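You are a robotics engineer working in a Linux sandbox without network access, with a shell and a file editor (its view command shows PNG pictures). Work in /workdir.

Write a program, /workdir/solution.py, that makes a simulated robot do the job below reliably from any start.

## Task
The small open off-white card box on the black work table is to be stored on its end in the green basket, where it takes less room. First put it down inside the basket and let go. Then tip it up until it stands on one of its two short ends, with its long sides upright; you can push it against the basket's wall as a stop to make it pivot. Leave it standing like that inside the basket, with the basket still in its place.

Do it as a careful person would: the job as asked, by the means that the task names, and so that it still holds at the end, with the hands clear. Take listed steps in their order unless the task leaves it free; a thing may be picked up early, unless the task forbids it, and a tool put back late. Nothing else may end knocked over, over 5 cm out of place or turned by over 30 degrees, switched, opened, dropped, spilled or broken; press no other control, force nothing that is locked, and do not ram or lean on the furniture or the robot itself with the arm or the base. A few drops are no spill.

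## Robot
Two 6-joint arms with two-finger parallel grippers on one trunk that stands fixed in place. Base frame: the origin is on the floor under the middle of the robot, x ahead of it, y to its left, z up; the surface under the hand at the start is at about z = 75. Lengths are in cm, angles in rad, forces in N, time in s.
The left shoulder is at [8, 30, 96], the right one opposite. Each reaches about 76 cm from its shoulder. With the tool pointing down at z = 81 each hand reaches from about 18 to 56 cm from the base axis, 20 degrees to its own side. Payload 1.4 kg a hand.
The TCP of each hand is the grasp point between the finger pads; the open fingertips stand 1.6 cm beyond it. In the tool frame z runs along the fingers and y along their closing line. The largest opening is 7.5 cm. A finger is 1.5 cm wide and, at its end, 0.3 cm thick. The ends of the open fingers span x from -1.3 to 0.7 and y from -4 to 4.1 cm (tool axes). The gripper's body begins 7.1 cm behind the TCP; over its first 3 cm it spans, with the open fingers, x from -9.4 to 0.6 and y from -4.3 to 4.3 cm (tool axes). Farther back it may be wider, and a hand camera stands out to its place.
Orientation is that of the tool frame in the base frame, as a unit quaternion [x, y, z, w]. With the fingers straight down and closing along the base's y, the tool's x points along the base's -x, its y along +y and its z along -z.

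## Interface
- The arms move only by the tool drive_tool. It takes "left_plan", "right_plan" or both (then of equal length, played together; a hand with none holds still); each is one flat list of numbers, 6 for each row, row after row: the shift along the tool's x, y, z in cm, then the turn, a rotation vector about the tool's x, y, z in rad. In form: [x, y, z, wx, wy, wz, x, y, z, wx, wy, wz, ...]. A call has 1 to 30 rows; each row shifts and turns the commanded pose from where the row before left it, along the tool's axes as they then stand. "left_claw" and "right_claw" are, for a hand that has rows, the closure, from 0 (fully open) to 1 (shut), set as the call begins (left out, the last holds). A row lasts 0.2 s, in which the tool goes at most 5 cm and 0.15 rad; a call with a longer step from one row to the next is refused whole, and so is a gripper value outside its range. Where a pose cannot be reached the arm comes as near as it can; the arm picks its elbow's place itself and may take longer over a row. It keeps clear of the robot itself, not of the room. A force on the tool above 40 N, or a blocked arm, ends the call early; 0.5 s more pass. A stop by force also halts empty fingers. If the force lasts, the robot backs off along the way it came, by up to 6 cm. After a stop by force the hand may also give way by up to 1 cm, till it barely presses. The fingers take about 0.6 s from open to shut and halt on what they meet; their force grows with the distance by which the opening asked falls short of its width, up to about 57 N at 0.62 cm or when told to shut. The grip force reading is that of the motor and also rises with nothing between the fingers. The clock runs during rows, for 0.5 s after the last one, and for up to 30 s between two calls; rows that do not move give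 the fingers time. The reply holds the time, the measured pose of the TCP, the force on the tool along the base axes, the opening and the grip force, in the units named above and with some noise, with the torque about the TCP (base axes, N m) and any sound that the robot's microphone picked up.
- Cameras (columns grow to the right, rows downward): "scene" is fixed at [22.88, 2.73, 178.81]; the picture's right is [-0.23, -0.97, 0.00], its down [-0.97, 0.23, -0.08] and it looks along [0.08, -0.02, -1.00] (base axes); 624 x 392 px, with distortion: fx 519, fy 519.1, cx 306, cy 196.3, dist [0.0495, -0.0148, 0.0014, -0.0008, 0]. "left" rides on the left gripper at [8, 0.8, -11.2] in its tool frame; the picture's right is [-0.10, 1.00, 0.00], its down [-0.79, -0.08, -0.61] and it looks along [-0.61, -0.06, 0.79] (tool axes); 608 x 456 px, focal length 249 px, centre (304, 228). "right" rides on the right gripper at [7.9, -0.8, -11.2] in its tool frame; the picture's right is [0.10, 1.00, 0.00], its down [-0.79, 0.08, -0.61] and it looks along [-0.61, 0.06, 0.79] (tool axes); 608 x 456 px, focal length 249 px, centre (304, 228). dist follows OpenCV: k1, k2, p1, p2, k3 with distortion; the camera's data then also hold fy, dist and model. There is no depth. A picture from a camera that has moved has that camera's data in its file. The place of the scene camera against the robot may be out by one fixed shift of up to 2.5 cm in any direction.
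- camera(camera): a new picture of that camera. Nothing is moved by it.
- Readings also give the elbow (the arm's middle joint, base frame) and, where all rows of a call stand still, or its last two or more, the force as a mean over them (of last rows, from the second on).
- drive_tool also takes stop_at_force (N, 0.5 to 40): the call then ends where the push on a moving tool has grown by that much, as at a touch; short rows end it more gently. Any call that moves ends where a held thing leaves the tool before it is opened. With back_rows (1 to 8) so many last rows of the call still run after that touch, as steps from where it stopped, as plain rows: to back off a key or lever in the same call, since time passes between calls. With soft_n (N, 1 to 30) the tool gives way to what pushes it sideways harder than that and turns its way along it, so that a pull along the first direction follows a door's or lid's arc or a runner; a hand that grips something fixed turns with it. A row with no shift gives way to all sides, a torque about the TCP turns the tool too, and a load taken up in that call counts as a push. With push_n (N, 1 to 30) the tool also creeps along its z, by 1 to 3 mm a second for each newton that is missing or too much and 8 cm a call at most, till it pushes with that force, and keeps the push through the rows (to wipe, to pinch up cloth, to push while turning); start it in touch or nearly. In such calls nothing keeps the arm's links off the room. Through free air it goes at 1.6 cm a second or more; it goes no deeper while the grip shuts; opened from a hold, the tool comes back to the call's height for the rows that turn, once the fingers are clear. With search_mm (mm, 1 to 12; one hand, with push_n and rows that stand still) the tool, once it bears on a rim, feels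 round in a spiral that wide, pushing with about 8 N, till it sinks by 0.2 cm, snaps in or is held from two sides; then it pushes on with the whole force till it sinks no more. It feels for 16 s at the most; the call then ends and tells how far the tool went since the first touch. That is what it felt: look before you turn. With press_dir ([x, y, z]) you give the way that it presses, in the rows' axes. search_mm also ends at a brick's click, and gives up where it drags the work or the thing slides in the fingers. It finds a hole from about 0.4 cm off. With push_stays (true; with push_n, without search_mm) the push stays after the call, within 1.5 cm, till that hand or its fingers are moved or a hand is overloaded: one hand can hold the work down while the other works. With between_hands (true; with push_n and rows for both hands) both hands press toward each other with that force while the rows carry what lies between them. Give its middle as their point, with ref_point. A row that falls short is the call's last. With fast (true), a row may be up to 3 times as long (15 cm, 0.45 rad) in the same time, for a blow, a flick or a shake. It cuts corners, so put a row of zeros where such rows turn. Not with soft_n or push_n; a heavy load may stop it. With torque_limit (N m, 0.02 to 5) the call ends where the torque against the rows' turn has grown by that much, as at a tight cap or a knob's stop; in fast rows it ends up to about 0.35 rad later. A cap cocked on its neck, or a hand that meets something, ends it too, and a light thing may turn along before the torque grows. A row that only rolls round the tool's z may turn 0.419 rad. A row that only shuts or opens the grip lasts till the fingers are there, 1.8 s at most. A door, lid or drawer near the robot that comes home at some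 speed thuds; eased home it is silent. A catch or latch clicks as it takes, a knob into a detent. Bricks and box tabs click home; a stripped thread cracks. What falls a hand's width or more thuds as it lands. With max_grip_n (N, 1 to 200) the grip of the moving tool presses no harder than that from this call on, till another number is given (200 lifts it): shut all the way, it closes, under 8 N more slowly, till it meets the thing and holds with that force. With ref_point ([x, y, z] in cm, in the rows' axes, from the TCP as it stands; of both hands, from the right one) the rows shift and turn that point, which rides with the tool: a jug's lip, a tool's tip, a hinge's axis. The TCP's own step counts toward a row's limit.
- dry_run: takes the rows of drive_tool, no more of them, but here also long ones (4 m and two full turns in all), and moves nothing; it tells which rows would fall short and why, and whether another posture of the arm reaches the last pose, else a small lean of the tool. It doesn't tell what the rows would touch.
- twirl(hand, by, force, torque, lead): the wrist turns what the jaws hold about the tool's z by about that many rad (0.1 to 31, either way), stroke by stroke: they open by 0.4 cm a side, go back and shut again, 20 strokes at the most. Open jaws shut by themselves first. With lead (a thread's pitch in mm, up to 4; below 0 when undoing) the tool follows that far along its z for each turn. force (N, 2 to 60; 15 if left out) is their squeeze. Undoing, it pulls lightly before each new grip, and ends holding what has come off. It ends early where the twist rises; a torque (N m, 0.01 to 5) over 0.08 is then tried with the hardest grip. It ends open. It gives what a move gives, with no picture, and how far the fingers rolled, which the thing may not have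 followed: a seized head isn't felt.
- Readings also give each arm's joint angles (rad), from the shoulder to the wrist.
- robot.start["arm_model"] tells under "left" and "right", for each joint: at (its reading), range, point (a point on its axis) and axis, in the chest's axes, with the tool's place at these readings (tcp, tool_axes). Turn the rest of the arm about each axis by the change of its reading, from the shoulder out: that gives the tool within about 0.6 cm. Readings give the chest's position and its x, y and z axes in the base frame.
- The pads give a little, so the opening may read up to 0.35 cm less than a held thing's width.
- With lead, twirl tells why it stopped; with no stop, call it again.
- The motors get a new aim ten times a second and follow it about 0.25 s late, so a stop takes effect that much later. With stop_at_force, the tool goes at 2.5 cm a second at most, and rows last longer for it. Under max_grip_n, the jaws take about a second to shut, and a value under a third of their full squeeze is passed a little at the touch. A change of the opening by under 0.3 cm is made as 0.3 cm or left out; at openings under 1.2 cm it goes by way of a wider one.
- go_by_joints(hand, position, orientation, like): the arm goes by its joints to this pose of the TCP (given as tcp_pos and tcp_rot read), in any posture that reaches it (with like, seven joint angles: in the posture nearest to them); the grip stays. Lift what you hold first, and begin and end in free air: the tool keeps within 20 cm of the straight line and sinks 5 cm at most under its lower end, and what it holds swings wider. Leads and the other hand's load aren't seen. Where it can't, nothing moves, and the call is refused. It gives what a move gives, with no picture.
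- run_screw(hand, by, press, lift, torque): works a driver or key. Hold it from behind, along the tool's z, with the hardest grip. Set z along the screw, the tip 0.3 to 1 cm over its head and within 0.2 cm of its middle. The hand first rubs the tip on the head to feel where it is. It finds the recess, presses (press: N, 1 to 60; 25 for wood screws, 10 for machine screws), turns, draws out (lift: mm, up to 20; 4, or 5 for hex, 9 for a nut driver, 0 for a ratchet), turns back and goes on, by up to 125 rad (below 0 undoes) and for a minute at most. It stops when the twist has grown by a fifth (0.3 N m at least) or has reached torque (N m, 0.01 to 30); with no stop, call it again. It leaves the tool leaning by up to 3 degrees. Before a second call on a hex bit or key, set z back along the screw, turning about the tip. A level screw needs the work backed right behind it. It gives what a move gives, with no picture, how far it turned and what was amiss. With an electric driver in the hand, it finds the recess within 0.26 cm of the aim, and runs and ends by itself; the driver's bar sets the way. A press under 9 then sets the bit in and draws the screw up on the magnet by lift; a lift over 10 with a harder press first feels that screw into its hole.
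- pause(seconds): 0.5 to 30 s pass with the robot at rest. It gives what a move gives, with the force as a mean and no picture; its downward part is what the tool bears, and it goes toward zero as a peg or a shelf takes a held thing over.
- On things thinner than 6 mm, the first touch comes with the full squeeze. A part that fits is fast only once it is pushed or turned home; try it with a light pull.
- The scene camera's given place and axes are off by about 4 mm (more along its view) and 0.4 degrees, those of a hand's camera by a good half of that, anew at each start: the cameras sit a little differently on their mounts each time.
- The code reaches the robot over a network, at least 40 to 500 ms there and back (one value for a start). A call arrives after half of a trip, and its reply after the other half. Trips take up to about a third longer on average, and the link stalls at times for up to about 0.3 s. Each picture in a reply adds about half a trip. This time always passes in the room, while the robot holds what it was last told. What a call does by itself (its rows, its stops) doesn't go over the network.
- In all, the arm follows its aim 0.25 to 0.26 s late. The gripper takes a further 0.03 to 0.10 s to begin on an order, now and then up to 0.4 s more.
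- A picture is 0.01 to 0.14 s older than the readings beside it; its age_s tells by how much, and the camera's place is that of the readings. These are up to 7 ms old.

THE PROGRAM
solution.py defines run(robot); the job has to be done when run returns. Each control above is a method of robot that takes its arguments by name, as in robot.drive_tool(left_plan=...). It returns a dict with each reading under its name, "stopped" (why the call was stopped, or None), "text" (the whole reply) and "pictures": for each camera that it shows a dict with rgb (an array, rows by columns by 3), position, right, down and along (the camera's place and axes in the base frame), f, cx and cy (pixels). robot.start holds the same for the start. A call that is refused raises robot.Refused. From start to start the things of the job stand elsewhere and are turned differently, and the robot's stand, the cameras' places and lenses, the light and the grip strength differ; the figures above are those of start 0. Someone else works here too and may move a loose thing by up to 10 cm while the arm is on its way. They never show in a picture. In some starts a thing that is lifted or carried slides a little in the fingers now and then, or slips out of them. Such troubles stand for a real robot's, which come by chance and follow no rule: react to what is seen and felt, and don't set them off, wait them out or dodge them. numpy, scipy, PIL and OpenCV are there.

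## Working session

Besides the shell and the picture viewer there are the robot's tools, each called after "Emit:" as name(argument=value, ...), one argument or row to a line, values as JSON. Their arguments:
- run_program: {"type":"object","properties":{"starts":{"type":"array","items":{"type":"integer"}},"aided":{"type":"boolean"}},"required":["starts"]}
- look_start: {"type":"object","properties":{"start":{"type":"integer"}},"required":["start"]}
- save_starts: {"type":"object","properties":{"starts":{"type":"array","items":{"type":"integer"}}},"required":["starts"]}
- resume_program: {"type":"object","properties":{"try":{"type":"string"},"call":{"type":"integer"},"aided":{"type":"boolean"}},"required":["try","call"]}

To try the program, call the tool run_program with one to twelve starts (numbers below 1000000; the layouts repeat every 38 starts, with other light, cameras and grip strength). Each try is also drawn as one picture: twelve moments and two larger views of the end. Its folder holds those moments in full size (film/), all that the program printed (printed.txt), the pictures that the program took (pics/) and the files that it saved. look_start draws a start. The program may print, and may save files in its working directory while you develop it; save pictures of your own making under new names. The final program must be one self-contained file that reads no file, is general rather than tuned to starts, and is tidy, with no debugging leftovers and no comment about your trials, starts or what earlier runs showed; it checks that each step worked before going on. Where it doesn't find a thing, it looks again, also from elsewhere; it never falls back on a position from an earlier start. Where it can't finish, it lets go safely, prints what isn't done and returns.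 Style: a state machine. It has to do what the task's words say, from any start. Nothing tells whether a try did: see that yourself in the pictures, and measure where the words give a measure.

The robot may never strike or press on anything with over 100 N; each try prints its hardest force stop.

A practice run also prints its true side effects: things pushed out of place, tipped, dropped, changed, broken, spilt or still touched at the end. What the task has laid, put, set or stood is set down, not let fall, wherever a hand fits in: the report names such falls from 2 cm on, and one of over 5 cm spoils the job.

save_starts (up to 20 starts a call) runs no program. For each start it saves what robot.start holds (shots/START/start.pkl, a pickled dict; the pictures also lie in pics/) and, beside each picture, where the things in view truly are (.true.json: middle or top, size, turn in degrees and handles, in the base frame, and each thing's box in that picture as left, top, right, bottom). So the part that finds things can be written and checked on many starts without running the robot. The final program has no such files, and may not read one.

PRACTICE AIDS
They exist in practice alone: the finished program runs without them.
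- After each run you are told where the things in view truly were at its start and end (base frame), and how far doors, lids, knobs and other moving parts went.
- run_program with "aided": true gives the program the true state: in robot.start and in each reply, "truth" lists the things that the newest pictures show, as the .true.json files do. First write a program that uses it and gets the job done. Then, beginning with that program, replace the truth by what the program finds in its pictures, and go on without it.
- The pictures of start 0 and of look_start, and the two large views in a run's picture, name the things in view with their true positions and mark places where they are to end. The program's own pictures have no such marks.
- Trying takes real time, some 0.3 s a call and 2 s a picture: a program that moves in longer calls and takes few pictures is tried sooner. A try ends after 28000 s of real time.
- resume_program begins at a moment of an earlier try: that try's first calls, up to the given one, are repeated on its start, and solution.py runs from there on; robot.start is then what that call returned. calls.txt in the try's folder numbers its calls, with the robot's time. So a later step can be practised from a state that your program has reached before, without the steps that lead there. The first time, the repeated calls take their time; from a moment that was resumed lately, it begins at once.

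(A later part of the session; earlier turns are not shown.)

View /workdir/runs/035_start231/film.png

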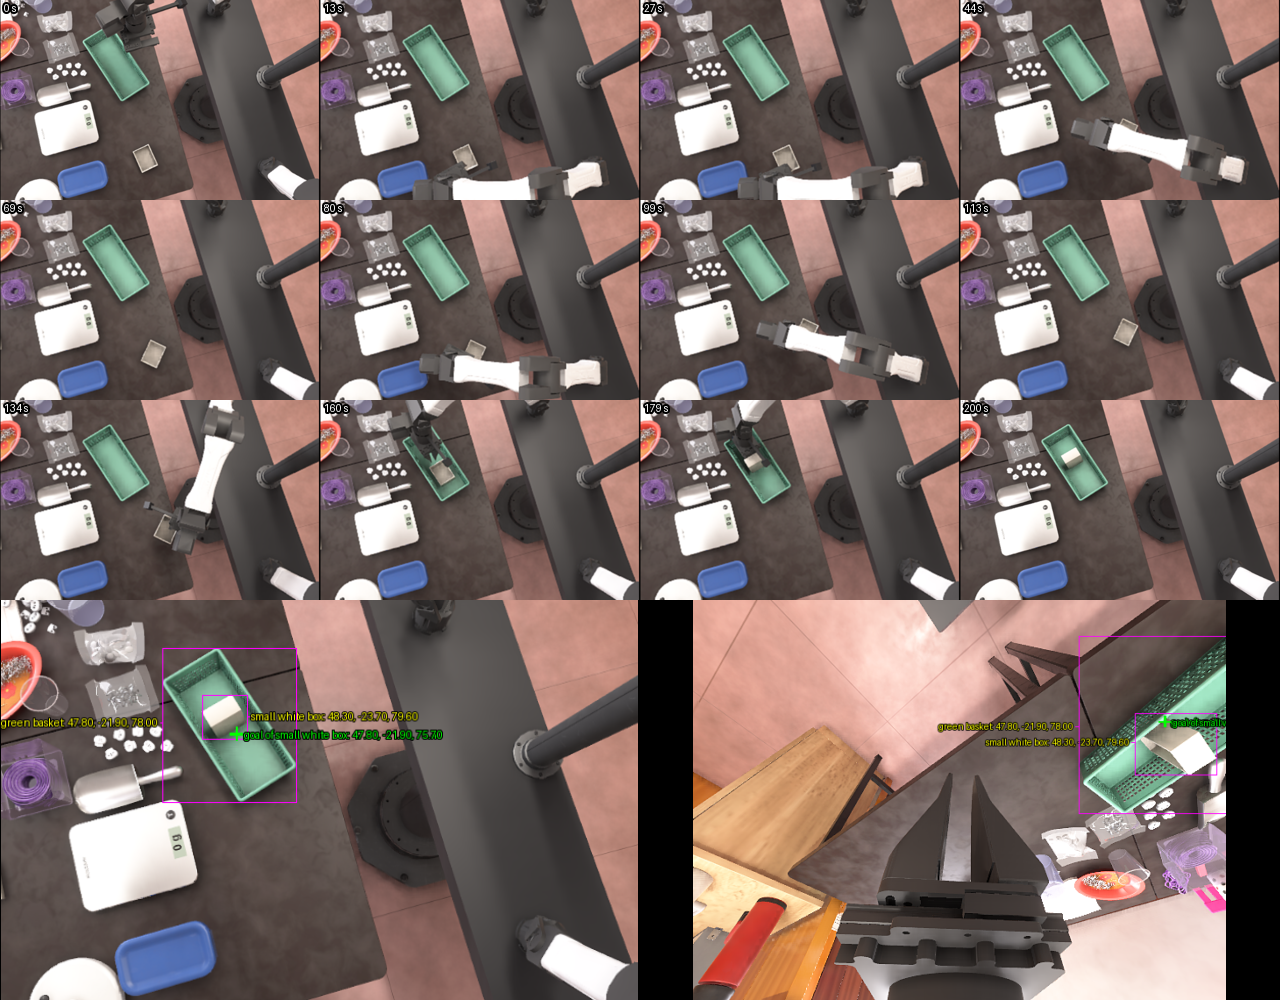

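View /workdir/runs/037_start249/film.png

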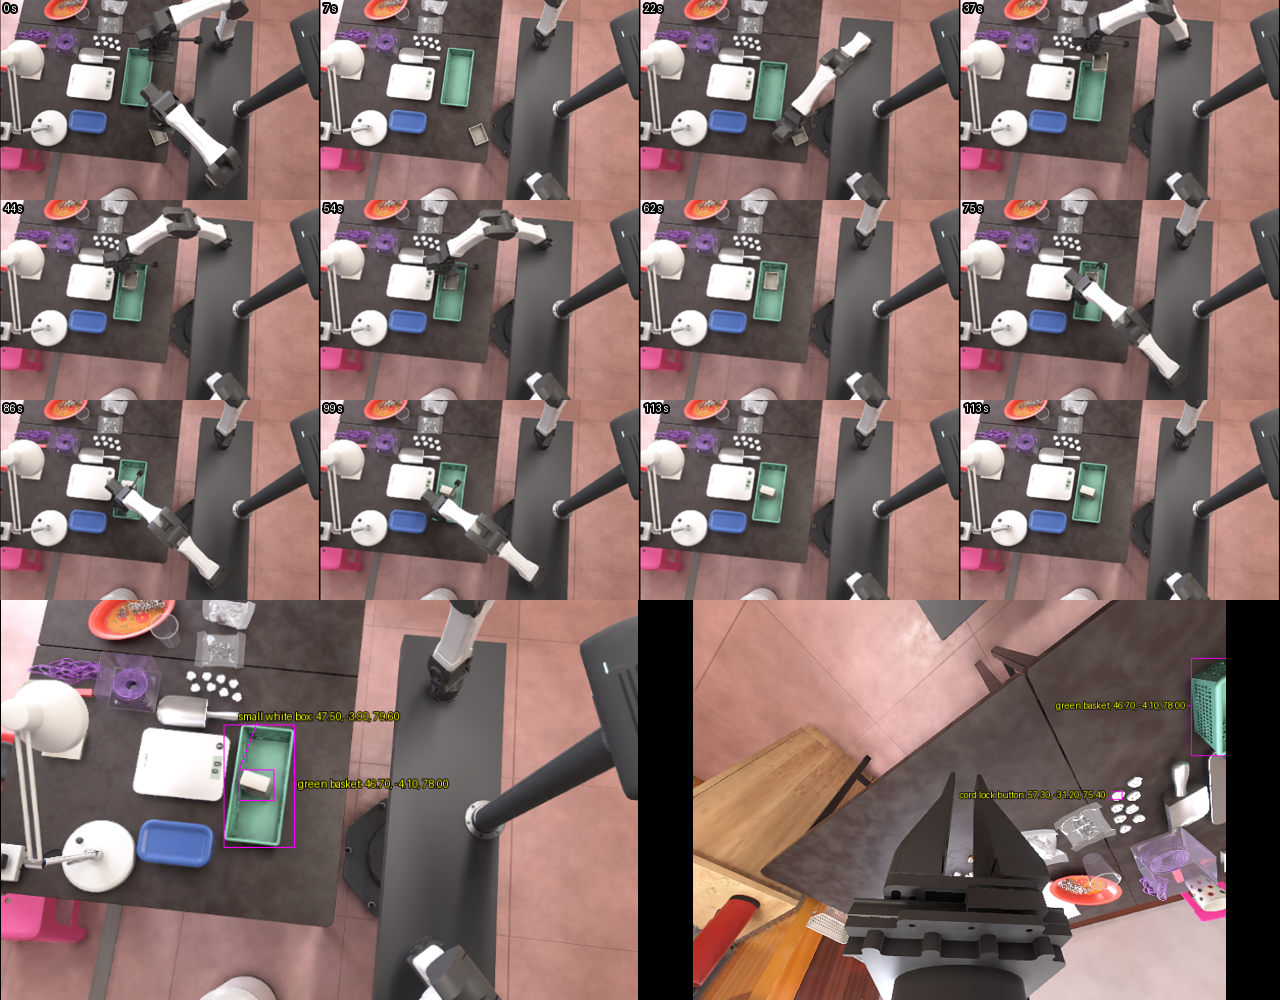

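```bash
cd /workdir/runs/037_start249; ls . pics film; cat printed.txt; cut -c1-170 calls.txt
```

```text
.:
calls.txt
film
film.png
pics
printed.txt
solution.py

film:
00_0s.png
01_7s.png
02_22s.png
03_37s.png
04_44s.png
05_54s.png
06_62s.png
07_75s.png
08_86s.png
09_99s.png
10_113s.png
11_113s.png

pics:
000_left.json
000_left.png
000_right.json
000_right.png
000_scene.json
000_scene.png
004_scene.json
004_scene.png
008_right.json
008_right.png
010_right.json
010_right.png
021_right.json
021_right.png
022_scene.json
022_scene.png
024_right.json
024_right.png
046_left.json
046_left.png
048_left.json
048_left.png
080_left.json
080_left.png
083_scene.json
083_scene.png
Not done: the box stands on its end in the basket, but the basket has left its place.
1 4.0 s drive_tool
2 7.1 s drive_tool
3 7.2 s camera
4 16.5 s drive_tool
5 17.7 s drive_tool
6 17.7 s camera
7 19.9 s drive_tool
8 19.9 s camera
9 21.4 s drive_tool
10 22.2 s drive_tool
11 24.0 s drive_tool
12 24.8 s drive_tool
13 28.9 s drive_tool
14 31.5 s drive_tool
15 36.9 s drive_tool
16 36.9 s camera
17 37.3 s camera
18 39.7 s drive_tool
19 39.7 s camera
20 41.4 s drive_tool
21 43.5 s drive_tool
22 44.3 s drive_tool
23 45.3 s drive_tool
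24 46.2 s drive_tool
25 47.2 s drive_tool
26 48.2 s drive_tool
27 49.1 s drive_tool
28 50.1 s drive_tool
29 51.0 s drive_tool
30 52.0 s drive_tool
31 54.4 s drive_tool
32 57.4 s drive_tool
33 62.4 s drive_tool
34 69.0 s drive_tool
35 70.1 s drive_tool
36 70.2 s camera
37 72.5 s drive_tool
38 72.5 s camera
39 73.8 s drive_tool
40 75.0 s drive_tool
41 75.7 s drive_tool
42 76.7 s drive_tool
43 77.7 s drive_tool
44 78.6 s drive_tool
45 79.6 s drive_tool
46 80.5 s drive_tool
47 81.5 s drive_tool
48 82.5 s drive_tool
49 83.4 s drive_tool
50 84.4 s drive_tool
51 85.4 s drive_tool
52 86.4 s drive_tool
53 87.3 s drive_tool
54 88.3 s drive_tool
55 89.3 s drive_tool
56 90.2 s drive_tool
57 91.2 s drive_tool
58 92.2 s drive_tool
59 93.1 s drive_tool
60 94.1 s drive_tool
61 96.5 s drive_tool
62 99.0 s drive_tool
63 105.6 s drive_tool
64 105.6 s camera
65 112.5 s drive_tool
66 112.6 s camera
```

```bash
cd /workdir; ls src; cat build.sh; sed -n 1,560p solution.py
```

```text
a_base.py
b_vision.py
c_plan.py
d_job.py
z_debug.py
#!/bin/bash
cd /workdir
if [ "$1" = final ]; then cat src/[a-d]_*.py > solution.py; else cat src/[a-d]_*.py src/z_debug.py > solution.py; fi
python3 -c "import ast;ast.parse(open('solution.py').read())"
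"""Stores the open card box on its end in the green basket.

One hand pinches a wall of the box, sets it down in the basket and lets go. Then a fingertip bears on
the rim of one of its short ends and rolls it over that end's lower edge until it stands.
Lengths are in cm and angles in rad; a pose is a 4 x 4 matrix, or an array of them.
"""
from collections import namedtuple
from itertools import product

import cv2
import numpy as np
from scipy.ndimage import gaussian_filter1d, minimum_filter1d
from scipy.spatial.transform import Rotation

TABLE_Z = 75.0
BOX_W, BOX_L, BOX_H, CARD = 6.5, 8.5, 3.5, 0.28
BASKET_W, BASKET_L, BASKET_H, RIM = 13.2, 28.8, 6.0, 0.42
FLOOR_W, FLOOR_L, FLOOR_H = 9.5, 25.0, 0.4

FULL_OPENING, PINCH_OPENING, NARROW_OPENING, EMPTY_OPENING = 7.5, 3.8, 1.5, 0.1
FINGERTIP = np.array([-0.3, 0.0, 1.6])
GRIP_FORCE = 14.0
HOVER, CLEAR_Z = 9.0, TABLE_Z + 11.5
MOST_LAG = 5.0

UP, FLAT = np.array([0.0, 0.0, 1.0]), np.array([1.0, 1.0, 0.0])
DOWNWARD = np.diag([-1.0, 1.0, -1.0])


# ---------------------------------------------------------------- geometry

def norm(vectors):
    return np.linalg.norm(vectors, axis=-1)


def unit(vectors):
    return np.asarray(vectors, float) / norm(vectors)[..., None]


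def turn(vectors):
    vectors = np.array(vectors, float)
    return Rotation.from_rotvec(vectors.reshape(-1, 3)).as_matrix().reshape(vectors.shape + (3,))


def rotation_vector(R):
    return Rotation.from_matrix(R.reshape(-1, 3, 3)).as_rotvec().reshape(R.shape[:-1])


def pose(position=(0, 0, 0), rotation=np.eye(3)):
    T = np.zeros(np.broadcast_shapes(np.shape(position)[:-1], np.shape(rotation)[:-2]) + (4, 4))
    T[..., :3, :3], T[..., :3, 3], T[..., 3, 3] = rotation, position, 1
    return T


def flat_pose(x=0.0, y=0.0, z=0.0, yaw=0.0):
    return pose((x, y, z), turn((0, 0, yaw)))


def tilted(about_x=0.0, about_y=0.0):
    return pose(rotation=turn((about_x, 0, 0)) @ turn((0, about_y, 0)))


def raised(T, height):
    return pose(UP * height) @ T


def inverse(T):
    return np.linalg.inv(T)


def apply(T, points):
    shift = T[:3, 3] if T.ndim == 2 else T[..., None, :3, 3]
    return np.asarray(points, float) @ T[..., :3, :3].swapaxes(-1, -2) + shift


def wrap(angle, period=2 * np.pi):
    return (angle + period / 2) % period - period / 2


def yaw_of(T):
    return np.arctan2(T[1, 0], T[0, 0])


def signed_angle(a, b, axis):
    return np.arctan2(np.cross(a, b) @ axis, np.sum(a * b, axis=-1) - (a @ axis) * (b @ axis))


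def agree(A, B, distance, angle):
    """Whether two flat poses of a thing that looks the same after a half turn are that close."""
    return norm(A[:2, 3] - B[:2, 3]) < distance and abs(wrap(yaw_of(A) - yaw_of(B), np.pi)) < angle


def rectangle(width, length, z):
    return np.array([(x * width / 2, y * length / 2, z) for x, y in ((1, 1), (-1, 1), (-1, -1), (1, -1))])


def hand_balls(opening):
    """Balls (x, y, z, radius) that stand for the fingers, the body and the camera, in the tool frame."""
    balls = [(x, side * (opening / 2 + radius), z, radius) for side in (-1, 1)
             for z, back, radius in ((1.4, -0.9, 0.2), (0.2, -1.5, 0.35), (-1.2, -2.4, 0.55),
                                     (-3.0, -3.6, 0.85), (-5.2, -5.2, 1.2))
             for x in (0.5 - radius, back)]
    balls += [(x, y, -8.6, 1.7) for x in (-8.0, -4.4, -0.8) for y in (-2.9, 0.0, 2.9)]
    balls += [(-4.3, 0, -12.5, 3.8), (-4.3, 0, -17.0, 4.6), (3.0, 0, -11.5, 1.4), (5.5, 0, -11.5, 1.4),
              (8.5, 0, -11.8, 2.4)]
    return np.array(balls)


# ---------------------------------------------------------------- arms

class Kinematics:
    """Closed-form inverse of an arm: base yaw, three parallel pitch joints, wrist yaw and roll."""

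    def __init__(self, model, chest):
        real = norm(model["axis"]) > 0.5
        self.at, self.range = np.array(model["at"])[real], np.array(model["range"])[real]
        self.point = p = apply(chest, np.array(model["point"])[real])
        self.axis = a = unit(np.array(model["axis"])[real] @ chest[:3, :3].T)
        axes = Rotation.from_matrix(np.array(model["tool_axes"]).T).as_matrix()
        self.tool = chest @ pose(model["tcp"], axes)
        self.wrist = p[5] + a[5] * ((p[4] - p[5]) @ a[5])
        self.upper, self.fore = norm(p[2] - p[1]), norm(p[3] - p[2])

    def solve(self, T):
        """Room left to the arm's nearest limit (below 0: out of reach); its elbow, wrist and wrist motor."""
        p, a = self.point, self.axis

        def about(joint, angle):
            return turn(angle[..., None] * a[joint])

        def rotate(R, vectors):
            return (R @ vectors[..., None])[..., 0]

        change = T @ inverse(self.tool)
        wrist = rotate(change[..., :3, :3], self.wrist) + change[..., :3, 3] - p[0]
        bearing = signed_angle(np.cross(a[1], UP), wrist, a[0])
        back = about(0, -bearing)
        change = back @ change[..., :3, :3]
        roll_axis = rotate(change, a[5])
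        straight = unit(np.cross(a[1], a[4]))
        straight *= np.sign(straight @ a[5])
        side = np.cross(a[4], straight)
        pitch = signed_angle(straight, roll_axis, a[1])
        sway = np.arcsin(np.clip(roll_axis @ side, -1, 1)) - np.arcsin(a[5] @ side)
        rolled = (about(1, pitch) @ about(4, sway)).swapaxes(-1, -2) @ change
        roll = signed_angle(side, rotate(rolled, side), a[5])
        span = p[0] + rotate(back, wrist) + rotate(about(1, pitch), p[3] - self.wrist) - p[1]
        length = norm(span)
        cosine = (length ** 2 + self.upper ** 2 - self.fore ** 2) / (2 * length * self.upper)
        upper = rotate(about(1, -np.arccos(np.clip(cosine, -1, 1))), unit(span) * self.upper)
        lift = signed_angle(p[2] - p[1], upper, a[1])
        bend = signed_angle(p[3] - p[2], span - upper, a[1])
        joints = self.at + wrap(np.stack([bearing, lift, bend - lift, pitch - bend, sway, roll], axis=-1))
        joints[..., 5] = wrap(joints[..., 5])
        room = np.minimum(joints - self.range[:, 0], self.range[:, 1] - joints).min(axis=-1)
        room = np.minimum(room, 5.0 * (0.99 - length / (self.upper + self.fore)))
        motor = span + rotate(about(1, pitch), p[4] + 0.6 * (p[4] - self.wrist) - p[3])
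        return room, [p[0] + rotate(about(0, bearing), p[1] - p[0] + v) for v in (upper, span, motor)]

    def room(self, T):
        return self.solve(T)[0]

    def balls(self, T, opening):
        """Centres and radii of balls that stand for the whole arm with its tool at T."""
        elbow, wrist, motor = self.solve(T)[1]
        hand = hand_balls(opening)
        links = [motor] + [elbow + f * (wrist - elbow) for f in np.linspace(0, 1, 6)]
        links += [elbow + f * (self.point[1] - elbow) for f in np.linspace(0.2, 1, 5)]
        centres = np.concatenate([apply(T, hand[:, :3]), np.stack(links, axis=-2)], axis=-2)
        return centres, np.r_[hand[:, 3], np.full(len(links), 4.5)]

    def bearing(self, position):
        return np.arctan2(position[1] - self.point[0, 1], position[0] - self.point[0, 0])

    def sweep(self, start, end, shares):
        """Poses between two others, round the shoulder and without winding up the wrist."""
        ends = []
        for T in (start, end):
            bearing = self.bearing(T[:3, 3])
            twist = rotation_vector(turn(-UP * bearing) @ T[:3, :3] @ DOWNWARD.T)
            ends.append(np.r_[bearing, norm(T[:2, 3] - self.point[0, :2]), T[2, 3], twist])
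        v = ends[0] + shares[:, None] * (ends[1] - ends[0])
        x, y = self.point[0, :2, None] + v[:, 1] * np.array([np.cos(v[:, 0]), np.sin(v[:, 0])])
        return pose(np.column_stack([x, y, v[:, 2]]), turn(v[:, :1] * UP) @ turn(v[:, 3:]) @ DOWNWARD)


class Setback(Exception):
    """A step did not work as it should; the job goes on from a fresh look."""


class Arm:
    """One arm. Its moves take true poses and allow for the error that its camera has shown."""

    def __init__(self, robot, name):
        self.robot, self.name = robot, name
        start = robot.start
        chest = pose(start["chest position"], np.array(start["chest axes"]).T)
        self.kinematics = Kinematics(start["arm_model"][name], chest)
        self.take(start)
        self.aim = self.read
        self.error = np.zeros(3)
        self.held = self.partner = None
        shoulder = self.kinematics.point[0]
        self.side = np.sign(shoulder[1])
        self.home = flat_pose(*shoulder[:2], TABLE_Z + 26, 0.75 * self.side) @ pose((24, 0, 0), DOWNWARD)

    def take(self, reply):
        rotation = Rotation.from_quat(reply[self.name + "_tcp_rot"]).as_matrix()
        self.read = pose(reply[self.name + "_tcp_pos"], rotation)
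        self.opening = reply[self.name + "_opening"]

    @property
    def tool(self):
        """The true pose of the tool, as far as its camera has shown it."""
        return pose(self.read[:3, 3] + UP * self.error[2], turn(self.error * FLAT) @ self.read[:3, :3])

    @property
    def lag(self):
        """How far the soft joints hold the tool off its command; it grows with the force on the tool."""
        return self.read[:3, 3] - self.aim[:3, 3]

    def as_read(self, T):
        return pose(T[:3, 3] - UP * self.error[2], turn(-self.error * FLAT) @ T[:3, :3])

    def drive(self, aims, opening=None):
        """Commands one pose after the other, a row each."""
        for first in range(0, len(aims), 30):
            part = aims[first:first + 30]
            steps = inverse(np.concatenate([self.aim[None], part[:-1]])) @ part
            rows = np.column_stack([steps[:, :3, 3], rotation_vector(steps[:, :3, :3])])
            call = {self.name + "_plan": rows.ravel().tolist(), "max_grip_n": GRIP_FORCE}
            if opening is not None:
                call[self.name + "_claw"] = 1 - opening / FULL_OPENING
            reply = self.robot.drive_tool(**call)
            self.take(reply)
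            self.partner.take(reply)
            self.aim = part[-1]
            if reply["stopped"] or norm(self.lag) > MOST_LAG:
                self.aim = self.read
                raise Setback(f"the {self.name} arm was stopped: {reply['stopped'] or 'it fell short'}")

    def line(self, aim, step):
        shift = aim[:3, 3] - self.aim[:3, 3]
        twist = rotation_vector(self.aim[:3, :3].T @ aim[:3, :3])
        count = int(max(norm(shift) / step, norm(twist) / 0.06)) + 1
        shares = np.arange(1, count + 1)[:, None] / count
        self.drive(pose(self.aim[:3, 3] + shares * shift, self.aim[:3, :3] @ turn(shares * twist)))

    def move(self, T, step=1.0):
        self.line(self.as_read(T), step)

    def shift(self, vector, step=1.0):
        self.line(pose(vector) @ self.aim, step)

    def centre_over(self, T):
        """Goes to T in free air and takes out what the soft joints leave undone sideways."""
        self.move(T)
        for _ in range(2):
            miss = T[:3, 3] - self.tool[:3, 3]
            if norm(miss) > 3.0:
                raise Setback(f"the {self.name} hand did not get to its place")
            if norm(miss[:2]) > 0.25:
                self.shift(miss * FLAT)

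    def descend(self, T):
        """Goes down to about T and in line with it; returns the lag that friction gives a free descent."""
        self.shift(T[:3, 3] - self.tool[:3, 3], step=0.7)
        free_lag = self.lag[2]
        if free_lag > 2.0:
            raise Setback(f"the {self.name} hand met something on its way down")
        self.shift((T[:3, 3] - self.tool[:3, 3]) * FLAT - 0.3 * UP)
        return np.clip(max(free_lag, self.lag[2]), 0.2, 1.1)

    def lower(self, T):
        """Goes down to T, which should be free to reach."""
        self.shift(T[:3, 3] - self.tool[:3, 3], step=0.7)
        miss = T[:3, 3] - self.tool[:3, 3]
        if miss[2] < -1.5:
            raise Setback(f"the {self.name} hand met something on its way down")
        if norm(miss) > 0.2:
            self.shift(miss)

    def travel(self, T, opening=None):
        """A long move above everything on the table, eased at both ends."""
        self.error = np.zeros(3)
        fine = self.kinematics.sweep(self.aim, T, np.linspace(0, 1, 41))
        steps = inverse(fine[:-1]) @ fine[1:]
        pace = 4.0 if self.held is None else 2.5
        rows_per_step = max(norm(steps[:, :3, 3]).max() / pace, norm(rotation_vector(steps[:, :3, :3])).max() / 0.14)
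        count = int(1.5 * len(steps) * rows_per_step) + 1
        shares = np.arange(1, count + 1) / count
        self.drive(self.kinematics.sweep(self.aim, T, shares ** 2 * (3 - 2 * shares)), opening)

    def grip(self, opening):
        self.drive(np.array([self.aim] * 7), opening)

    def check_hold(self):
        if self.opening < EMPTY_OPENING:
            raise Setback("the box is not in the fingers")

    def release(self, goal):
        """Lowers the held box until it rests at the goal, lets go and rises."""
        tool = goal @ inverse(self.held)
        self.centre_over(raised(tool, BASKET_H + 1))
        self.check_hold()
        free_lag = self.descend(raised(tool, 1.8))
        while self.lag[2] < free_lag + 0.45 and self.tool[2, 3] > tool[2, 3] - 0.8:
            self.shift(-0.4 * UP, step=0.3)
        self.check_hold()
        if self.tool[2, 3] > tool[2, 3] + 1.8:
            raise Setback("the box came down on something")
        self.grip(NARROW_OPENING)
        self.held = None
        self.shift(UP * (HOVER + 2))

    def lift_clear(self):
        """Goes straight up until the fingertips are above everything."""
        if self.aim[2, 3] < CLEAR_Z:
            self.shift(UP * (CLEAR_Z + 0.5 - self.aim[2, 3]))

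    def overlook(self, x, y):
        """A pose high over the table from which the hand's camera sees this place."""
        shoulder = self.kinematics.point[0, :2]
        distance = norm(shoulder - (x, y))
        reach, lean = np.clip(distance + 2, 24, 44), np.clip(0.02 * (distance - 34), 0, 0.55)
        return (flat_pose(*shoulder, TABLE_Z + 19, self.kinematics.bearing((x, y)))
                @ pose((reach, 0, 0)) @ tilted(about_y=-lean) @ pose(rotation=DOWNWARD))

    def parked(self):
        return norm(self.aim[:3, 3] - self.home[:3, 3]) < 1

    def park(self):
        if not self.parked():
            self.lift_clear()
            self.travel(self.home)


# ---------------------------------------------------------------- vision

# A shape shows the outline of one of its bodies, each a list of convex parts; the mouth is an inner edge.
Shape = namedtuple("Shape", "size bodies mouth colour")
# A fit holds the shares of the outline that were in view (seen) and matched (support), the matched share of the
# mouth (hollow), the mean miss in pixels and the doubt about the place in cm.
Fit = namedtuple("Fit", "shape T error knowledge support seen doubt hollow miss")


def rim_points(bend=0.4):
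    """Points on the basket's rounded rim, at its four corners."""
    corners = rectangle(BASKET_W - 2 * (RIM + bend), BASKET_L - 2 * (RIM + bend), 0)
    return np.array([(x + np.sign(x) * (bend + RIM * np.cos(b)) * np.cos(a),
                      y + np.sign(y) * (bend + RIM * np.cos(b)) * np.sin(a), BASKET_H + RIM * (np.sin(b) - 1))
                     for (x, y, _), a, b in product(corners, np.linspace(0, np.pi / 2, 4), np.linspace(-1.6, 2.4, 16))])


def frustum(foot, top, height):
    return np.vstack([rectangle(*top, height), rectangle(*foot, 0)])


def box_shape(length, height, mouth=None):
    """Shaded walls merge with the ground and lit ones with the top, so both outlines are tried."""
    block = frustum((BOX_W, length), (BOX_W, length), height)
    return Shape((BOX_W, length, height), ([block], [block[:4]]), mouth, "pale")


BASKET_WALLS = frustum((10.3, 25.3), (12.3, 27.6), BASKET_H - RIM)
BASKET = Shape((BASKET_W, BASKET_L, BASKET_H), ([rim_points(), BASKET_WALLS], [rim_points()]), None, "green")
LYING = box_shape(BOX_L, BOX_H, mouth=rectangle(BOX_W - 2 * CARD, BOX_L - 2 * CARD, BOX_H))
STANDING = box_shape(BOX_H, BOX_L)

# Mixes of red, green and blue that fall from a thing to its background.
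EDGE_MIXES = {"green": np.array([(-0.6, 1.2, 0.0)]), "pale": np.array([(0.3, 0.4, 0.0), (1.3, -1.0, 0.0)])}


def sample(image, pixels):
    pixels = pixels.astype(np.float32)
    return cv2.remap(image, pixels[..., 0], pixels[..., 1], cv2.INTER_LINEAR, borderValue=0)


def within(corners, pixels):
    """Which pixels lie inside a convex polygon."""
    runs, offsets = corners - np.roll(corners, 1, axis=0), pixels[:, None] - corners
    sides = runs[:, 0] * offsets[..., 1] - runs[:, 1] * offsets[..., 0]
    return np.all(sides >= 0, axis=1) | np.all(sides <= 0, axis=1)


class View:
    """One picture. Its error is the tilt (about x and y) and the rise that the camera's read pose lacks."""

    def __init__(self, picture, arm=None):
        self.focal = np.array([picture["f"], picture.get("fy", picture["f"])])
        self.centre = np.array([picture["cx"], picture["cy"]]) - 0.5
        rgb = np.asarray(picture["rgb"], np.float32) / 255
        self.valid = np.ones(rgb.shape[:2], np.float32)
        if picture.get("dist") is not None:
            K = np.array([[self.focal[0], 0, self.centre[0]], [0, self.focal[1], self.centre[1]], [0, 0, 1]])
            rgb, self.valid = (cv2.undistort(a, K, np.array(picture["dist"], float)) for a in (rgb, self.valid))
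        self.rgb = cv2.GaussianBlur(rgb, (0, 0), 0.6)
        red, green, blue = cv2.split(self.rgb + 0.03)
        greenness = (green - red) / (green + red)
        leafy = np.minimum(greenness, 0.08 + 2 * (green - blue) / (green + blue))
        self.likeness = {"green": 5 * np.clip(leafy, -0.03, 0.17),
                         "pale": np.log(red + green + blue) - 8 * np.clip(greenness - 0.05, 0, 0.13)}
        tinted = np.clip(leafy / 0.04 - 0.5, 0, 1)
        around = cv2.dilate(tinted, np.ones((13, 13), np.uint8))
        glare = around * np.clip((green - 0.85) / 0.1, 0, 1)
        deep_inside = cv2.erode(around, np.ones((27, 27), np.uint8))
        self.possible = {"green": np.maximum(tinted, glare) * (1 - 0.4 * deep_inside),
                         "pale": np.clip(3.5 - greenness / 0.04, 0, 1)}

        self.camera = pose(picture["position"], np.column_stack([picture[k] for k in ("right", "down", "along")]))
        self.close = arm is not None
        self.hinge = (self.camera if arm is None else arm.read)[:3, 3]
        self.error = np.zeros(3) if arm is None else arm.error
        self.knowledge = np.diag(np.array([0.005, 0.005, 1.5] if arm is None else [0.06, 0.06, 0.6]) ** -2.0)
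        if arm is not None:
            self.hide_own_hand(arm)

    def correction(self, error):
        R = turn(error * FLAT)
        return pose(self.hinge - R @ self.hinge + UP * error[2], R)

    def project(self, points, error=None):
        local = apply(inverse(self.correction(self.error if error is None else error) @ self.camera), points)
        return local[..., :2] / np.maximum(local[..., 2:], 0.5) * self.focal + self.centre

    def hide(self, points, margin=4):
        """Marks the part of the picture that these points enclose as not to be used."""
        hull = cv2.convexHull(np.clip(self.project(points), -5000, 5000).astype(np.int32))
        cv2.fillConvexPoly(self.valid, hull, 0)
        cv2.polylines(self.valid, [hull], True, 0, 2 * margin)

    def hide_own_hand(self, arm):
        self.hide(apply(arm.read, list(product((-9.4, 0.9), (-5.0, 5.0), (-6.4, -9.5)))))
        for side in (-1, 1):
            finger = np.array([*product((-1.0, 0.6), (0, 0.3), [FINGERTIP[2]]),
                               *product((-6, 0.7), (0, 2.5), (-5, -7))])
            self.hide(apply(arm.read, (finger + (0, arm.opening / 2, 0)) * (1, side, 1)))
        if arm.held is not None:
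            self.hide(apply(arm.read @ arm.held, LYING.bodies[0][0]), margin=10)

    def hide_arm(self, arm):
        centres, radii = arm.kinematics.balls(arm.read, arm.opening)
        depths = apply(inverse(self.camera), centres)[:, 2]
        for pixel, depth, radius in zip(self.project(centres), depths, radii + 1.0):
            if depth > 1.5 * radius:
                cv2.circle(self.valid, (int(pixel[0]), int(pixel[1])), int(self.focal[0] * radius / depth), 0, -1)

    def hide_near_walls(self, basket):
        foot = apply(basket, rectangle(FLOOR_W, FLOOR_L, 0))
        rim = apply(basket, rectangle(BASKET_W - 4 * RIM, BASKET_L - 4 * RIM, BASKET_H - RIM / 2))
        for i in range(4):
            if np.cross(foot[i] - foot[i - 1], rim[i] - foot[i]) @ (self.camera[:3, 3] - foot[i]) > 0:
                self.hide([foot[i - 1], foot[i], rim[i], rim[i - 1]], margin=1)

    def search(self, shape, centre, radius, yaws):
        """Rough poses of the shape within a radius of a point, the likeliest first."""
        width, length, height = shape.size
        cell, insets, gaps = (0.5, (0.5, 1.0), (0.5, 1.5)) if shape is BASKET else (0.25, (0.15,), (0.75,))
        ticks = np.arange(-int((radius + length / 2 + 2) / cell), (radius + length / 2 + 2) / cell) * cell
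        grid = np.dstack(np.meshgrid(ticks, ticks, [0.0]))
        found = []
        for yaw in yaws:
            frame = flat_pose(*centre, yaw)
            pixels = [self.project(apply(frame, grid + UP * z)) for z in (height, 0)]
            top, foot = (sample(self.likeness[shape.colour], p) for p in pixels)
            top_seen, foot_seen = (sample(self.valid, p) > 0.99 for p in pixels)
            outside = np.where(foot_seen, np.minimum(top, foot), top)
            inside = top if shape is BASKET else cv2.dilate(top, np.ones((2, 2), np.uint8))
            sides = []
            for (axis, across, along), sign in product(((1, width, length), (0, length, width)), (-1, 1)):
                run = int(along * 0.4 / cell) * 2 + 1
                window = (1, run) if axis == 1 else (run, 1)
                steps = weights = 0
                for inset, gap in zip(insets, gaps):
                    near, far = (-sign * int(round(d / cell)) for d in (across / 2 - inset, across / 2 + gap))
                    weight = np.float32(np.roll(top_seen, near, axis) & np.roll(top_seen, far, axis)) / len(gaps)
                    steps += weight * np.clip(np.roll(inside, near, axis) - np.roll(outside, far, axis), -0.5, 1)
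                    weights += weight
                sides.append((cv2.blur(steps, window) + 0.045) / (cv2.blur(weights, window) + 0.3))
            score = np.where(norm(grid) <= radius, np.mean(sides, axis=0) + 0.5 * np.min(sides, axis=0), -1)
            for _ in range(2):
                best = np.unravel_index(np.argmax(score), score.shape)
                found.append((score[best], frame @ pose(grid[best])))
                score[norm(grid - grid[best]) < 2.5] = -1
        poses = []
        for score, T in sorted(found, key=lambda f: -f[0]):
            if score > 0.25 and not any(agree(T, other, 2.0, 0.3) for other in poses):
                poses.append(T)
        return poses

    def outline(self, body, mouth, T, error):
        """Points on the shape's edges, the picture's normals that lead off it, and which are its silhouette."""
        hulls = [part[cv2.convexHull(np.float32(self.project(apply(T, part), error)), returnPoints=False).ravel()]
                 for part in body]
        loops = [(hull, 1) for hull in hulls] + ([] if mouth is None else [(mouth, -1)])
        points, normals, owners = [np.zeros((0, 3))], [np.zeros((0, 2))], []
        for owner, (loop, sense) in enumerate(loops):
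            corners = self.project(apply(T, loop), error)
            for i in range(len(loop)):
                run = corners[i] - corners[i - 1]
                count = min(int(norm(run) / 4), 50)
                if count >= 2:
                    normal = unit((run[1], -run[0]))
                    normal *= sense * np.sign(normal @ (corners[i] - corners.mean(axis=0)))
                    points.append(np.linspace(loop[i - 1], loop[i], count + 2)[1:-1])
                    normals.append(np.tile(normal, (count, 1)))
                    owners += [owner] * count
        points, normals, owners = np.vstack(points), np.vstack(normals), np.array(owners, int)
        outer, shown = owners < len(hulls), np.ones(len(points), bool)
        for owner, hull in enumerate(hulls):
            covered = within(self.project(apply(T, hull), error), self.project(apply(T, points), error))
            shown &= ~(covered & outer & (owners != owner))
        return points[shown], normals[shown], outer[shown]

    def edges(self, shape, pixels, normals, reach):
        """Seeks an edge within reach of each pixel: its offset, its strength and whether it could be seen."""
        blur = max(0.5, reach / 7)
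        pitch = blur / 1.5
        offsets = np.arange(-int(reach / pitch) - 5, int(reach / pitch) + 6) * pitch
        lines = pixels[:, None] + offsets[:, None] * normals[:, None]
        mixes = sample(self.rgb, lines) @ EDGE_MIXES[shape.colour].T
        fall = (-4.5 * gaussian_filter1d(mixes, 1.5, axis=1, order=1)).max(axis=2)
        clear = minimum_filter1d(sample(self.valid, lines), 7, axis=1) > 0.99
        fall *= clear * sample(self.possible[shape.colour], lines - (blur + 0.7) * normals[:, None])
        pick = 5 + np.argmax((fall * (1 - 0.5 * (offsets / reach) ** 2))[:, 5:-5], axis=1)
        before, strength, after = (fall[np.arange(len(pick)), pick + i] for i in (-1, 0, 1))
        between = np.clip((before - after) / np.minimum(2 * (before - 2 * strength + after), -1e-6), -1, 1)
        return offsets[pick] + pitch * between, strength, clear[:, len(offsets) // 2]

    def fit(self, shape, body, T):
        """Moves the shape over its ground, and the camera within its error, until the edges match."""
        error = self.error
        scale = self.focal[0] / norm(T[:3, 3] - self.camera[:3, 3])
        first_spans = (3.5, 3.0, 2.4, 1.8) if shape is BASKET else ()
        for span in first_spans + (1.2, 0.9, 0.6, 0.4, 0.3, 0.2, 0.2):
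            reach = max(span * scale, 2.5)
            points, normals, outer = self.outline(body, shape.mouth, T, error)
            if len(points) < 12:
                return None
            pixels = self.project(apply(T, points), error)
            offsets, strength, seen = self.edges(shape, pixels, normals, reach)
            trust = seen * np.clip(strength / 0.08, 0, 1) ** 2 * np.where(outer, 1, 0.3 * (span < 0.5))
            if trust.sum() < 8:
                return None
            nudged = [self.project(apply(T @ flat_pose(d[0], d[1], 0, d[2]), points), error + d[3:])
                      for d in np.eye(6) * 1e-4]
            slopes = np.sum((nudged - pixels) * normals, axis=2).T / 1e-4
            step = np.zeros(6)
            for width in (0.8, 0.5, 0.35, 0.35):
                weights = trust / (1 + ((offsets - slopes @ step) / (width * reach)) ** 2) ** 2 / (1 + 0.5 * reach) ** 2
                system = slopes.T @ (slopes * weights[:, None]) + np.diag([0.2, 0.2, 5, 0, 0, 0])
                system[3:, 3:] += self.knowledge
                pull = np.r_[0, 0, 0, self.knowledge @ (self.error - error)]
                step = np.linalg.solve(system, slopes.T @ (weights * offsets) + pull)
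            T, error = T @ flat_pose(step[0], step[1], 0, step[2]), error + step[3:]
        misses = np.where(strength > 0.025, np.minimum(np.abs(offsets - slopes @ step), 1.3), 1.3)
        matched = seen & (misses < 1.3)
        spread = np.linalg.inv(system)
        return Fit(shape, T, error, np.linalg.inv(spread[3:, 3:]),
                   support=(matched & outer).sum() / max((seen & outer).sum(), 15),
```

```bash
cd /workdir; cat src/d_job.py
```

```text
# ---------------------------------------------------------------- the job

WORK_MIDDLE, WORK_RADIUS, BOX_RADIUS = (40.0, 0.0, TABLE_Z), 46.0, 12.0
ALL_YAWS = np.radians(np.arange(0, 180, 7.5))
NEAR_YAWS = np.radians(np.arange(-15, 16, 5))
MOST_STEPS, MOST_SETBACKS, MOST_ROLLS, MOST_ROLLING_STEPS = 150, 8, 4, 24
# The extra lag with which the fingertip bears on the rim, and the step by which its aim is corrected.
PRELOAD, NUDGE = 0.8, 0.3


def like(T, earlier):
    """Of the two poses a half turn apart that mean the same, the one nearer to an earlier pose."""
    if earlier is not None and np.cos(yaw_of(T) - yaw_of(earlier)) < 0:
        return T @ flat_pose(yaw=np.pi)
    return T


class Job:
    """A state machine: each state is a method that returns the next state, or None at the end."""

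    def __init__(self, robot):
        self.robot = robot
        self.arms = [Arm(robot, "left"), Arm(robot, "right")]
        self.arms[0].partner, self.arms[1].partner = self.arms[::-1]
        self.first_basket = self.basket = self.box = self.posture = None
        self.free_spots = []
        self.transfer = self.tipping = None
        self.put_down = False
        self.rolls = 0
        self.nudge = self.free_lag = self.rim_height = self.sunk = 0.0

    def run(self):
        state, setbacks = self.survey, 0
        for _ in range(MOST_STEPS):
            try:
                state = state()
            except (Setback, self.robot.Refused) as trouble:
                print(f"{state.__name__}: {trouble}")
                setbacks += 1
                state = self.recover
            if state is None:
                return
            if setbacks > MOST_SETBACKS:
                break
        self.give_up()

    # -------- seeing

    def view(self, arm=None):
        camera = "scene" if arm is None else arm.name
        view = View(self.robot.camera(camera=camera)["pictures"][camera], arm)
        for other in self.arms:
            if other is not arm:
                view.hide_arm(other)
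        return view

    def in_basket(self, T):
        return self.basket is not None and np.all(
            np.abs(apply(inverse(self.basket), T[:3, 3])[:2]) < (FLOOR_W / 2, FLOOR_L / 2))

    def near_basket(self):
        return norm(self.box[:2, 3] - self.basket[:2, 3]) < BASKET_L / 2 + BOX_L

    def grounded(self, T):
        return flat_pose(*T[:2, 3], TABLE_Z + FLOOR_H * self.in_basket(T), yaw_of(T))

    def see_basket(self, view, centre=None, radius=None):
        """Finds the basket near its last place, or else anywhere within a radius of a point."""
        if centre is None:
            guesses = [self.basket] + view.search(BASKET, self.basket[:3, 3], 6, yaw_of(self.basket) + NEAR_YAWS)[:2]
        else:
            guesses = view.search(BASKET, centre, radius, ALL_YAWS)[:4]
        fit = view.best_fit(BASKET, guesses, support=0.7)
        if fit is None:
            return False
        view.accept(fit)
        view.hide_near_walls(fit.T)
        self.basket = like(fit.T, self.basket)
        return True

    def see_box(self, view, centre, radius):
        """Finds the box within a radius of a point, lying open side up or standing in the basket."""
        guesses = [self.grounded(T) for T in view.search(LYING, centre, radius, ALL_YAWS)[:5]]
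        support, hollow = (0.8, 0.0) if view.close else (0.6, 0.38)
        fits = [view.best_fit(LYING, guesses, support, hollow)]
        if self.rolls:
            guesses = [self.grounded(T) for T in view.search(STANDING, centre, radius, ALL_YAWS)[:3]]
            fits.append(view.best_fit(STANDING, list(filter(self.in_basket, guesses)), support=0.85))
        fit = max(filter(None, fits), key=merit, default=None)
        if fit is None:
            return False
        view.accept(fit)
        self.box, self.posture = like(fit.T, self.box), fit.shape
        return True

    def see_basket_sides(self, view):
        """Finds the basket in a picture that may show only its long sides."""
        guesses = [self.basket @ flat_pose(x) for x in (-1.5, 0, 1.5)]
        fit = view.best_fit(BASKET, guesses, support=0.6, doubt=np.inf)
        if fit is None:
            return False
        self.basket = fit.T @ flat_pose(y=(inverse(fit.T) @ self.basket)[1, 3])
        return True

    def look(self, arm, with_basket=False):
        """Finds the box near its last place with a hand's camera, after the basket if that is wanted."""
        view = self.view(arm)
        if with_basket:
            self.see_basket(view)
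        if not self.see_box(view, self.box[:3, 3], BOX_RADIUS):
            raise Setback("the box is not where it was")
        arm.error = view.error
        return view

    def see_free_spots(self, view):
        """Notes where the table is bare: evenly coloured like the table round the box."""
        angles = np.linspace(0, 2 * np.pi, 40)
        ring = np.column_stack([np.cos(angles), np.sin(angles), 0 * angles])
        disc = np.linspace(0.5, 7.5, 15)[:, None, None] * ring
        table = np.median(sample(view.rgb, view.project(self.box[:3, 3] + 8 * ring[None]))[0], axis=0)
        self.free_spots = []
        for x, y in product(range(28, 49, 4), range(-16, 25, 4)):
            pixels = view.project(disc + (x, y, TABLE_Z))
            contrast = np.log((sample(view.rgb, pixels) + 0.05) / (table + 0.05))
            if sample(view.valid, pixels).min() > 0.99 and np.abs(contrast).max() < 0.45:
                self.free_spots.append((x, y))

    # -------- places

    @property
    def goal(self):
        """Where the box is to be set down."""
        return self.basket @ self.transfer.goal if self.transfer.in_basket else self.transfer.goal

    @property
    def end(self):
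        """The frame of the end on which the box is to stand."""
        return end_frame(self.box, self.tipping.end)

    def fingertip_at(self, y, z):
        """The tool's pose that puts the tipping fingertip at a place in the end's frame."""
        return self.end @ pose((0, y + self.nudge, z)) @ self.tipping.finger

    def fingertip_place(self):
        _, y, z = (inverse(self.end) @ self.tipping.arm.tool @ inverse(self.tipping.finger))[:3, 3]
        return y - self.nudge, z

    def shift_fingertip(self, y, z):
        self.tipping.arm.shift(self.end[:3, :3] @ (0, y, z), step=0.35)

    def borne(self):
        """Whether the rim holds the fingertip up against the soft arm."""
        return self.tipping.arm.lag[2] > self.free_lag + PRELOAD

    def adjust_aim(self, inward):
        """Shifts the aim on the rim toward the inside of the box, or toward the outside."""
        self.nudge = np.clip(self.nudge + (NUDGE if inward else -NUDGE), -2 * NUDGE, 2 * NUDGE)

    # -------- states

    def survey(self):
        """Looks for the basket and the box with the scene camera, the arms out of its way."""
        for arm in self.arms:
            arm.park()
        view = self.view()
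        if not self.see_basket(view, WORK_MIDDLE, WORK_RADIUS):
            return self.scan
        if self.first_basket is None:
            self.first_basket = self.basket
        centre, radius = (self.box[:3, 3], BOX_RADIUS) if self.put_down else (WORK_MIDDLE, WORK_RADIUS)
        if not self.see_box(view, centre, radius):
            return self.scan
        if not self.in_basket(self.box):
            self.see_free_spots(view)
        return self.plan

    def scan(self):
        """Looks with the hands' cameras where the things were last, and then all over the table."""
        places = [T[:2, 3] for T in (self.box, self.basket) if T is not None]
        places += [(35, 5), (50, 10), (50, 30), (35, 30), (35, -5), (50, -10), (50, -30), (35, -30)]
        basket_seen = box_seen = False
        for x, y in places:
            arm = min(self.arms, key=lambda a: norm(a.kinematics.point[0, :2] - (x, y)))
            arm.partner.park()
            arm.travel(arm.overlook(x, y))
            view = self.view(arm)
            basket_seen |= self.see_basket(view, (x, y, TABLE_Z), 20)
            box_seen |= self.see_box(view, (x, y, TABLE_Z), 20)
            if basket_seen and box_seen:
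                return self.plan
        raise Setback("the basket was not found" if box_seen else "the box was not found")

    def plan(self):
        """Chooses what comes next from where the box is: moving it, tipping it or ending the job."""
        if self.posture is STANDING:
            return self.finish
        if self.rolls == MOST_ROLLS:
            return self.give_up
        self.put_down = self.put_down and self.in_basket(self.box)
        tipping = plan_tipping(self.arms, self.basket, self.box) if self.in_basket(self.box) else None
        self.transfer = plan_pick(self.arms, self.basket, self.box, self.free_spots)
        if tipping and (self.transfer is None or self.put_down and tipping.cost < self.transfer.cost + 5):
            self.tipping = tipping
            return self.go_over_box
        if self.transfer is None:
            raise Setback("the hands cannot bring the box to a place where they can tip it")
        return self.approach

    def approach(self):
        """Brings the hand over the box and checks that the box is still there."""
        arm, expected = self.transfer.arm, self.box
        arm.partner.park()
        arm.lift_clear()
        arm.travel(raised(self.box @ self.transfer.grip, HOVER), PINCH_OPENING)
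        self.look(arm, with_basket=self.near_basket())
        return self.pinch if self.posture is LYING and agree(self.box, expected, 3.5, 0.25) else self.plan

    def pinch(self):
        """Takes a last look from close by, closes the fingers on a wall of the box and lifts it."""
        arm, grip, expected = self.transfer.arm, self.transfer.grip, self.box
        arm.move(raised(self.box @ grip, 5.0))
        self.look(arm, with_basket=self.near_basket())
        if not agree(self.box, expected, 2.0, 0.15):
            arm.shift(UP * (HOVER - 4.0))
            return self.plan
        arm.centre_over(raised(self.box @ grip, 3.5))
        arm.lower(self.box @ grip)
        arm.grip(0)
        if not EMPTY_OPENING < arm.opening < 3 * CARD:
            raise Setback("the fingers did not close on a wall of the box")
        arm.held = inverse(grip)
        self.put_down = False
        arm.shift(UP * (HOVER + 0.8))
        arm.check_hold()
        return self.carry

    def carry(self):
        """Brings the box over its goal and checks that the basket is still there."""
        arm, expected = self.transfer.arm, self.basket
        arm.travel(raised(self.goal @ self.transfer.grip, HOVER + 0.5))
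        arm.check_hold()
        if self.transfer.in_basket:
            view = self.view(arm)
            if not self.see_basket(view) and not self.see_basket(self.view(), WORK_MIDDLE, WORK_RADIUS):
                raise Setback("the basket is not where it was")
            if not agree(self.basket, expected, 3.5, 0.2):
                return self.redirect
            arm.error = view.error
        return self.set_down

    def redirect(self):
        """Chooses a new place for the box in hand, as the basket has been moved."""
        transfer = plan_put(self.arms, self.basket, self.transfer, self.free_spots)
        if transfer is None:
            raise Setback("the basket has been moved out of reach")
        self.transfer = transfer
        return self.carry

    def set_down(self):
        """Puts the box down and lets go; the next hand to come over it sees how it lies."""
        self.transfer.arm.release(self.goal)
        self.box, self.put_down = self.goal, self.transfer.in_basket
        return self.plan

    def go_over_box(self):
        """Brings the tipping hand over the box and checks that the box lies in the basket as planned."""
        arm, expected, planned = self.tipping.arm, self.box, inverse(self.basket) @ self.box
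        arm.partner.park()
        arm.lift_clear()
        arm.travel(self.fingertip_at(*OVER_RIM), NARROW_OPENING)
        view = self.look(arm)
        if self.posture is not LYING or not agree(self.box, expected, 6.0, 0.35):
            raise Setback("the box is not where it was put")
        self.basket = self.box @ inverse(planned)
        if not self.see_basket_sides(view):
            raise Setback("the basket is not round the box")
        return self.aim_at_rim if agree(inverse(self.basket) @ self.box, planned, 0.7, 0.09) else self.plan

    def aim_at_rim(self):
        """Brings one fingertip just above the middle of the rim of the chosen end."""
        arm, expected = self.tipping.arm, self.box
        arm.move(raised(self.fingertip_at(*ON_RIM), 3.0))
        self.look(arm)
        if self.posture is not LYING or not agree(self.box, expected, 1.5, 0.15):
            raise Setback("the box has been moved")
        arm.centre_over(raised(self.fingertip_at(*ON_RIM), 2.2))
        return self.press_rim

    def press_rim(self):
        """Lowers the fingertip until the rim bears it, or carries it outward as the box begins to tip."""
        self.free_lag = self.tipping.arm.descend(raised(self.fingertip_at(*ON_RIM), 0.7))
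        while True:
            y, z = self.fingertip_place()
            if self.borne() or y < ON_RIM[0] - 0.7:
                self.rim_height = z
                return self.roll_over
            if z < BOX_H - 1.2:
                self.adjust_aim(inward=True)
                raise Setback("the fingertip has missed the rim")
            self.shift_fingertip(0, -0.6)

    def roll_over(self):
        """Follows the rim round the end's lower edge: outward while it bears, down while it yields."""
        self.rolls += 1
        for _ in range(MOST_ROLLING_STEPS):
            if self.fingertip_place()[0] < ROLLED[0]:
                break
            self.shift_fingertip(*((-0.5, 0) if self.borne() else (-0.2, -0.6)))
        self.sunk = self.rim_height - self.fingertip_place()[1]
        return self.withdraw

    def withdraw(self):
        """Takes the fingertip out through the box's open side, and up."""
        arm = self.tipping.arm
        arm.shift(arm.lag + 1.2 * UP, step=0.5)
        y, z = self.fingertip_place()
        self.shift_fingertip(RETREATED[0] - ROLLED[0], 0.3)
        self.shift_fingertip(RISEN[0] - RETREATED[0], RISEN[1] - z)
        self.box = self.end @ flat_pose(y=y + BOX_H / 2)
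        return self.check

    def check(self):
        """Looks whether the box stands, and corrects the aim for the next time if it does not."""
        self.look(self.tipping.arm)
        if self.posture is not STANDING:
            # A fingertip that sank by the box's whole height slid off outside; else it slid inside the wall.
            self.adjust_aim(inward=self.sunk > BOX_H - 0.9)
            raise Setback("the box has not come to stand")
        return self.finish

    def finish(self):
        """Clears the hands and makes sure that the box has stayed up and the basket in its place."""
        for arm in self.arms:
            arm.park()
        view = self.view()
        comparable = self.see_basket(view) and self.first_basket is not None
        if self.see_box(view, self.box[:3, 3], BOX_RADIUS) and self.posture is LYING:
            raise Setback("the box has fallen over")
        if comparable and not agree(self.basket, self.first_basket, 3.0, 0.2):
            print("Not done: the box stands on its end in the basket, but the basket has left its place.")
        else:
            print("Done: the box stands on its end in the basket.")

    def recover(self):
        """Puts a held box back where it was taken, and frees both hands."""
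        for arm in self.arms:
            if arm.held is not None and arm.opening > EMPTY_OPENING:
                arm.lift_clear()
                arm.travel(raised(self.box @ inverse(arm.held), HOVER))
                arm.release(self.box)
            elif EMPTY_OPENING < arm.opening < 1:
                arm.grip(NARROW_OPENING)
            arm.held = None
            arm.lift_clear()
        return self.survey

    def give_up(self):
        """Lets go of everything, clears the hands and says what is left undone."""
        try:
            self.recover()
            for arm in self.arms:
                arm.park()
        except (Setback, self.robot.Refused) as trouble:
            print(f"give_up: {trouble}")
        print("Not done: the box is in the basket but does not stand on its end." if self.put_down
              else "Not done: the box has not been put into the basket, nor stood on its end.")


def run(robot):
    Job(robot).run()
```

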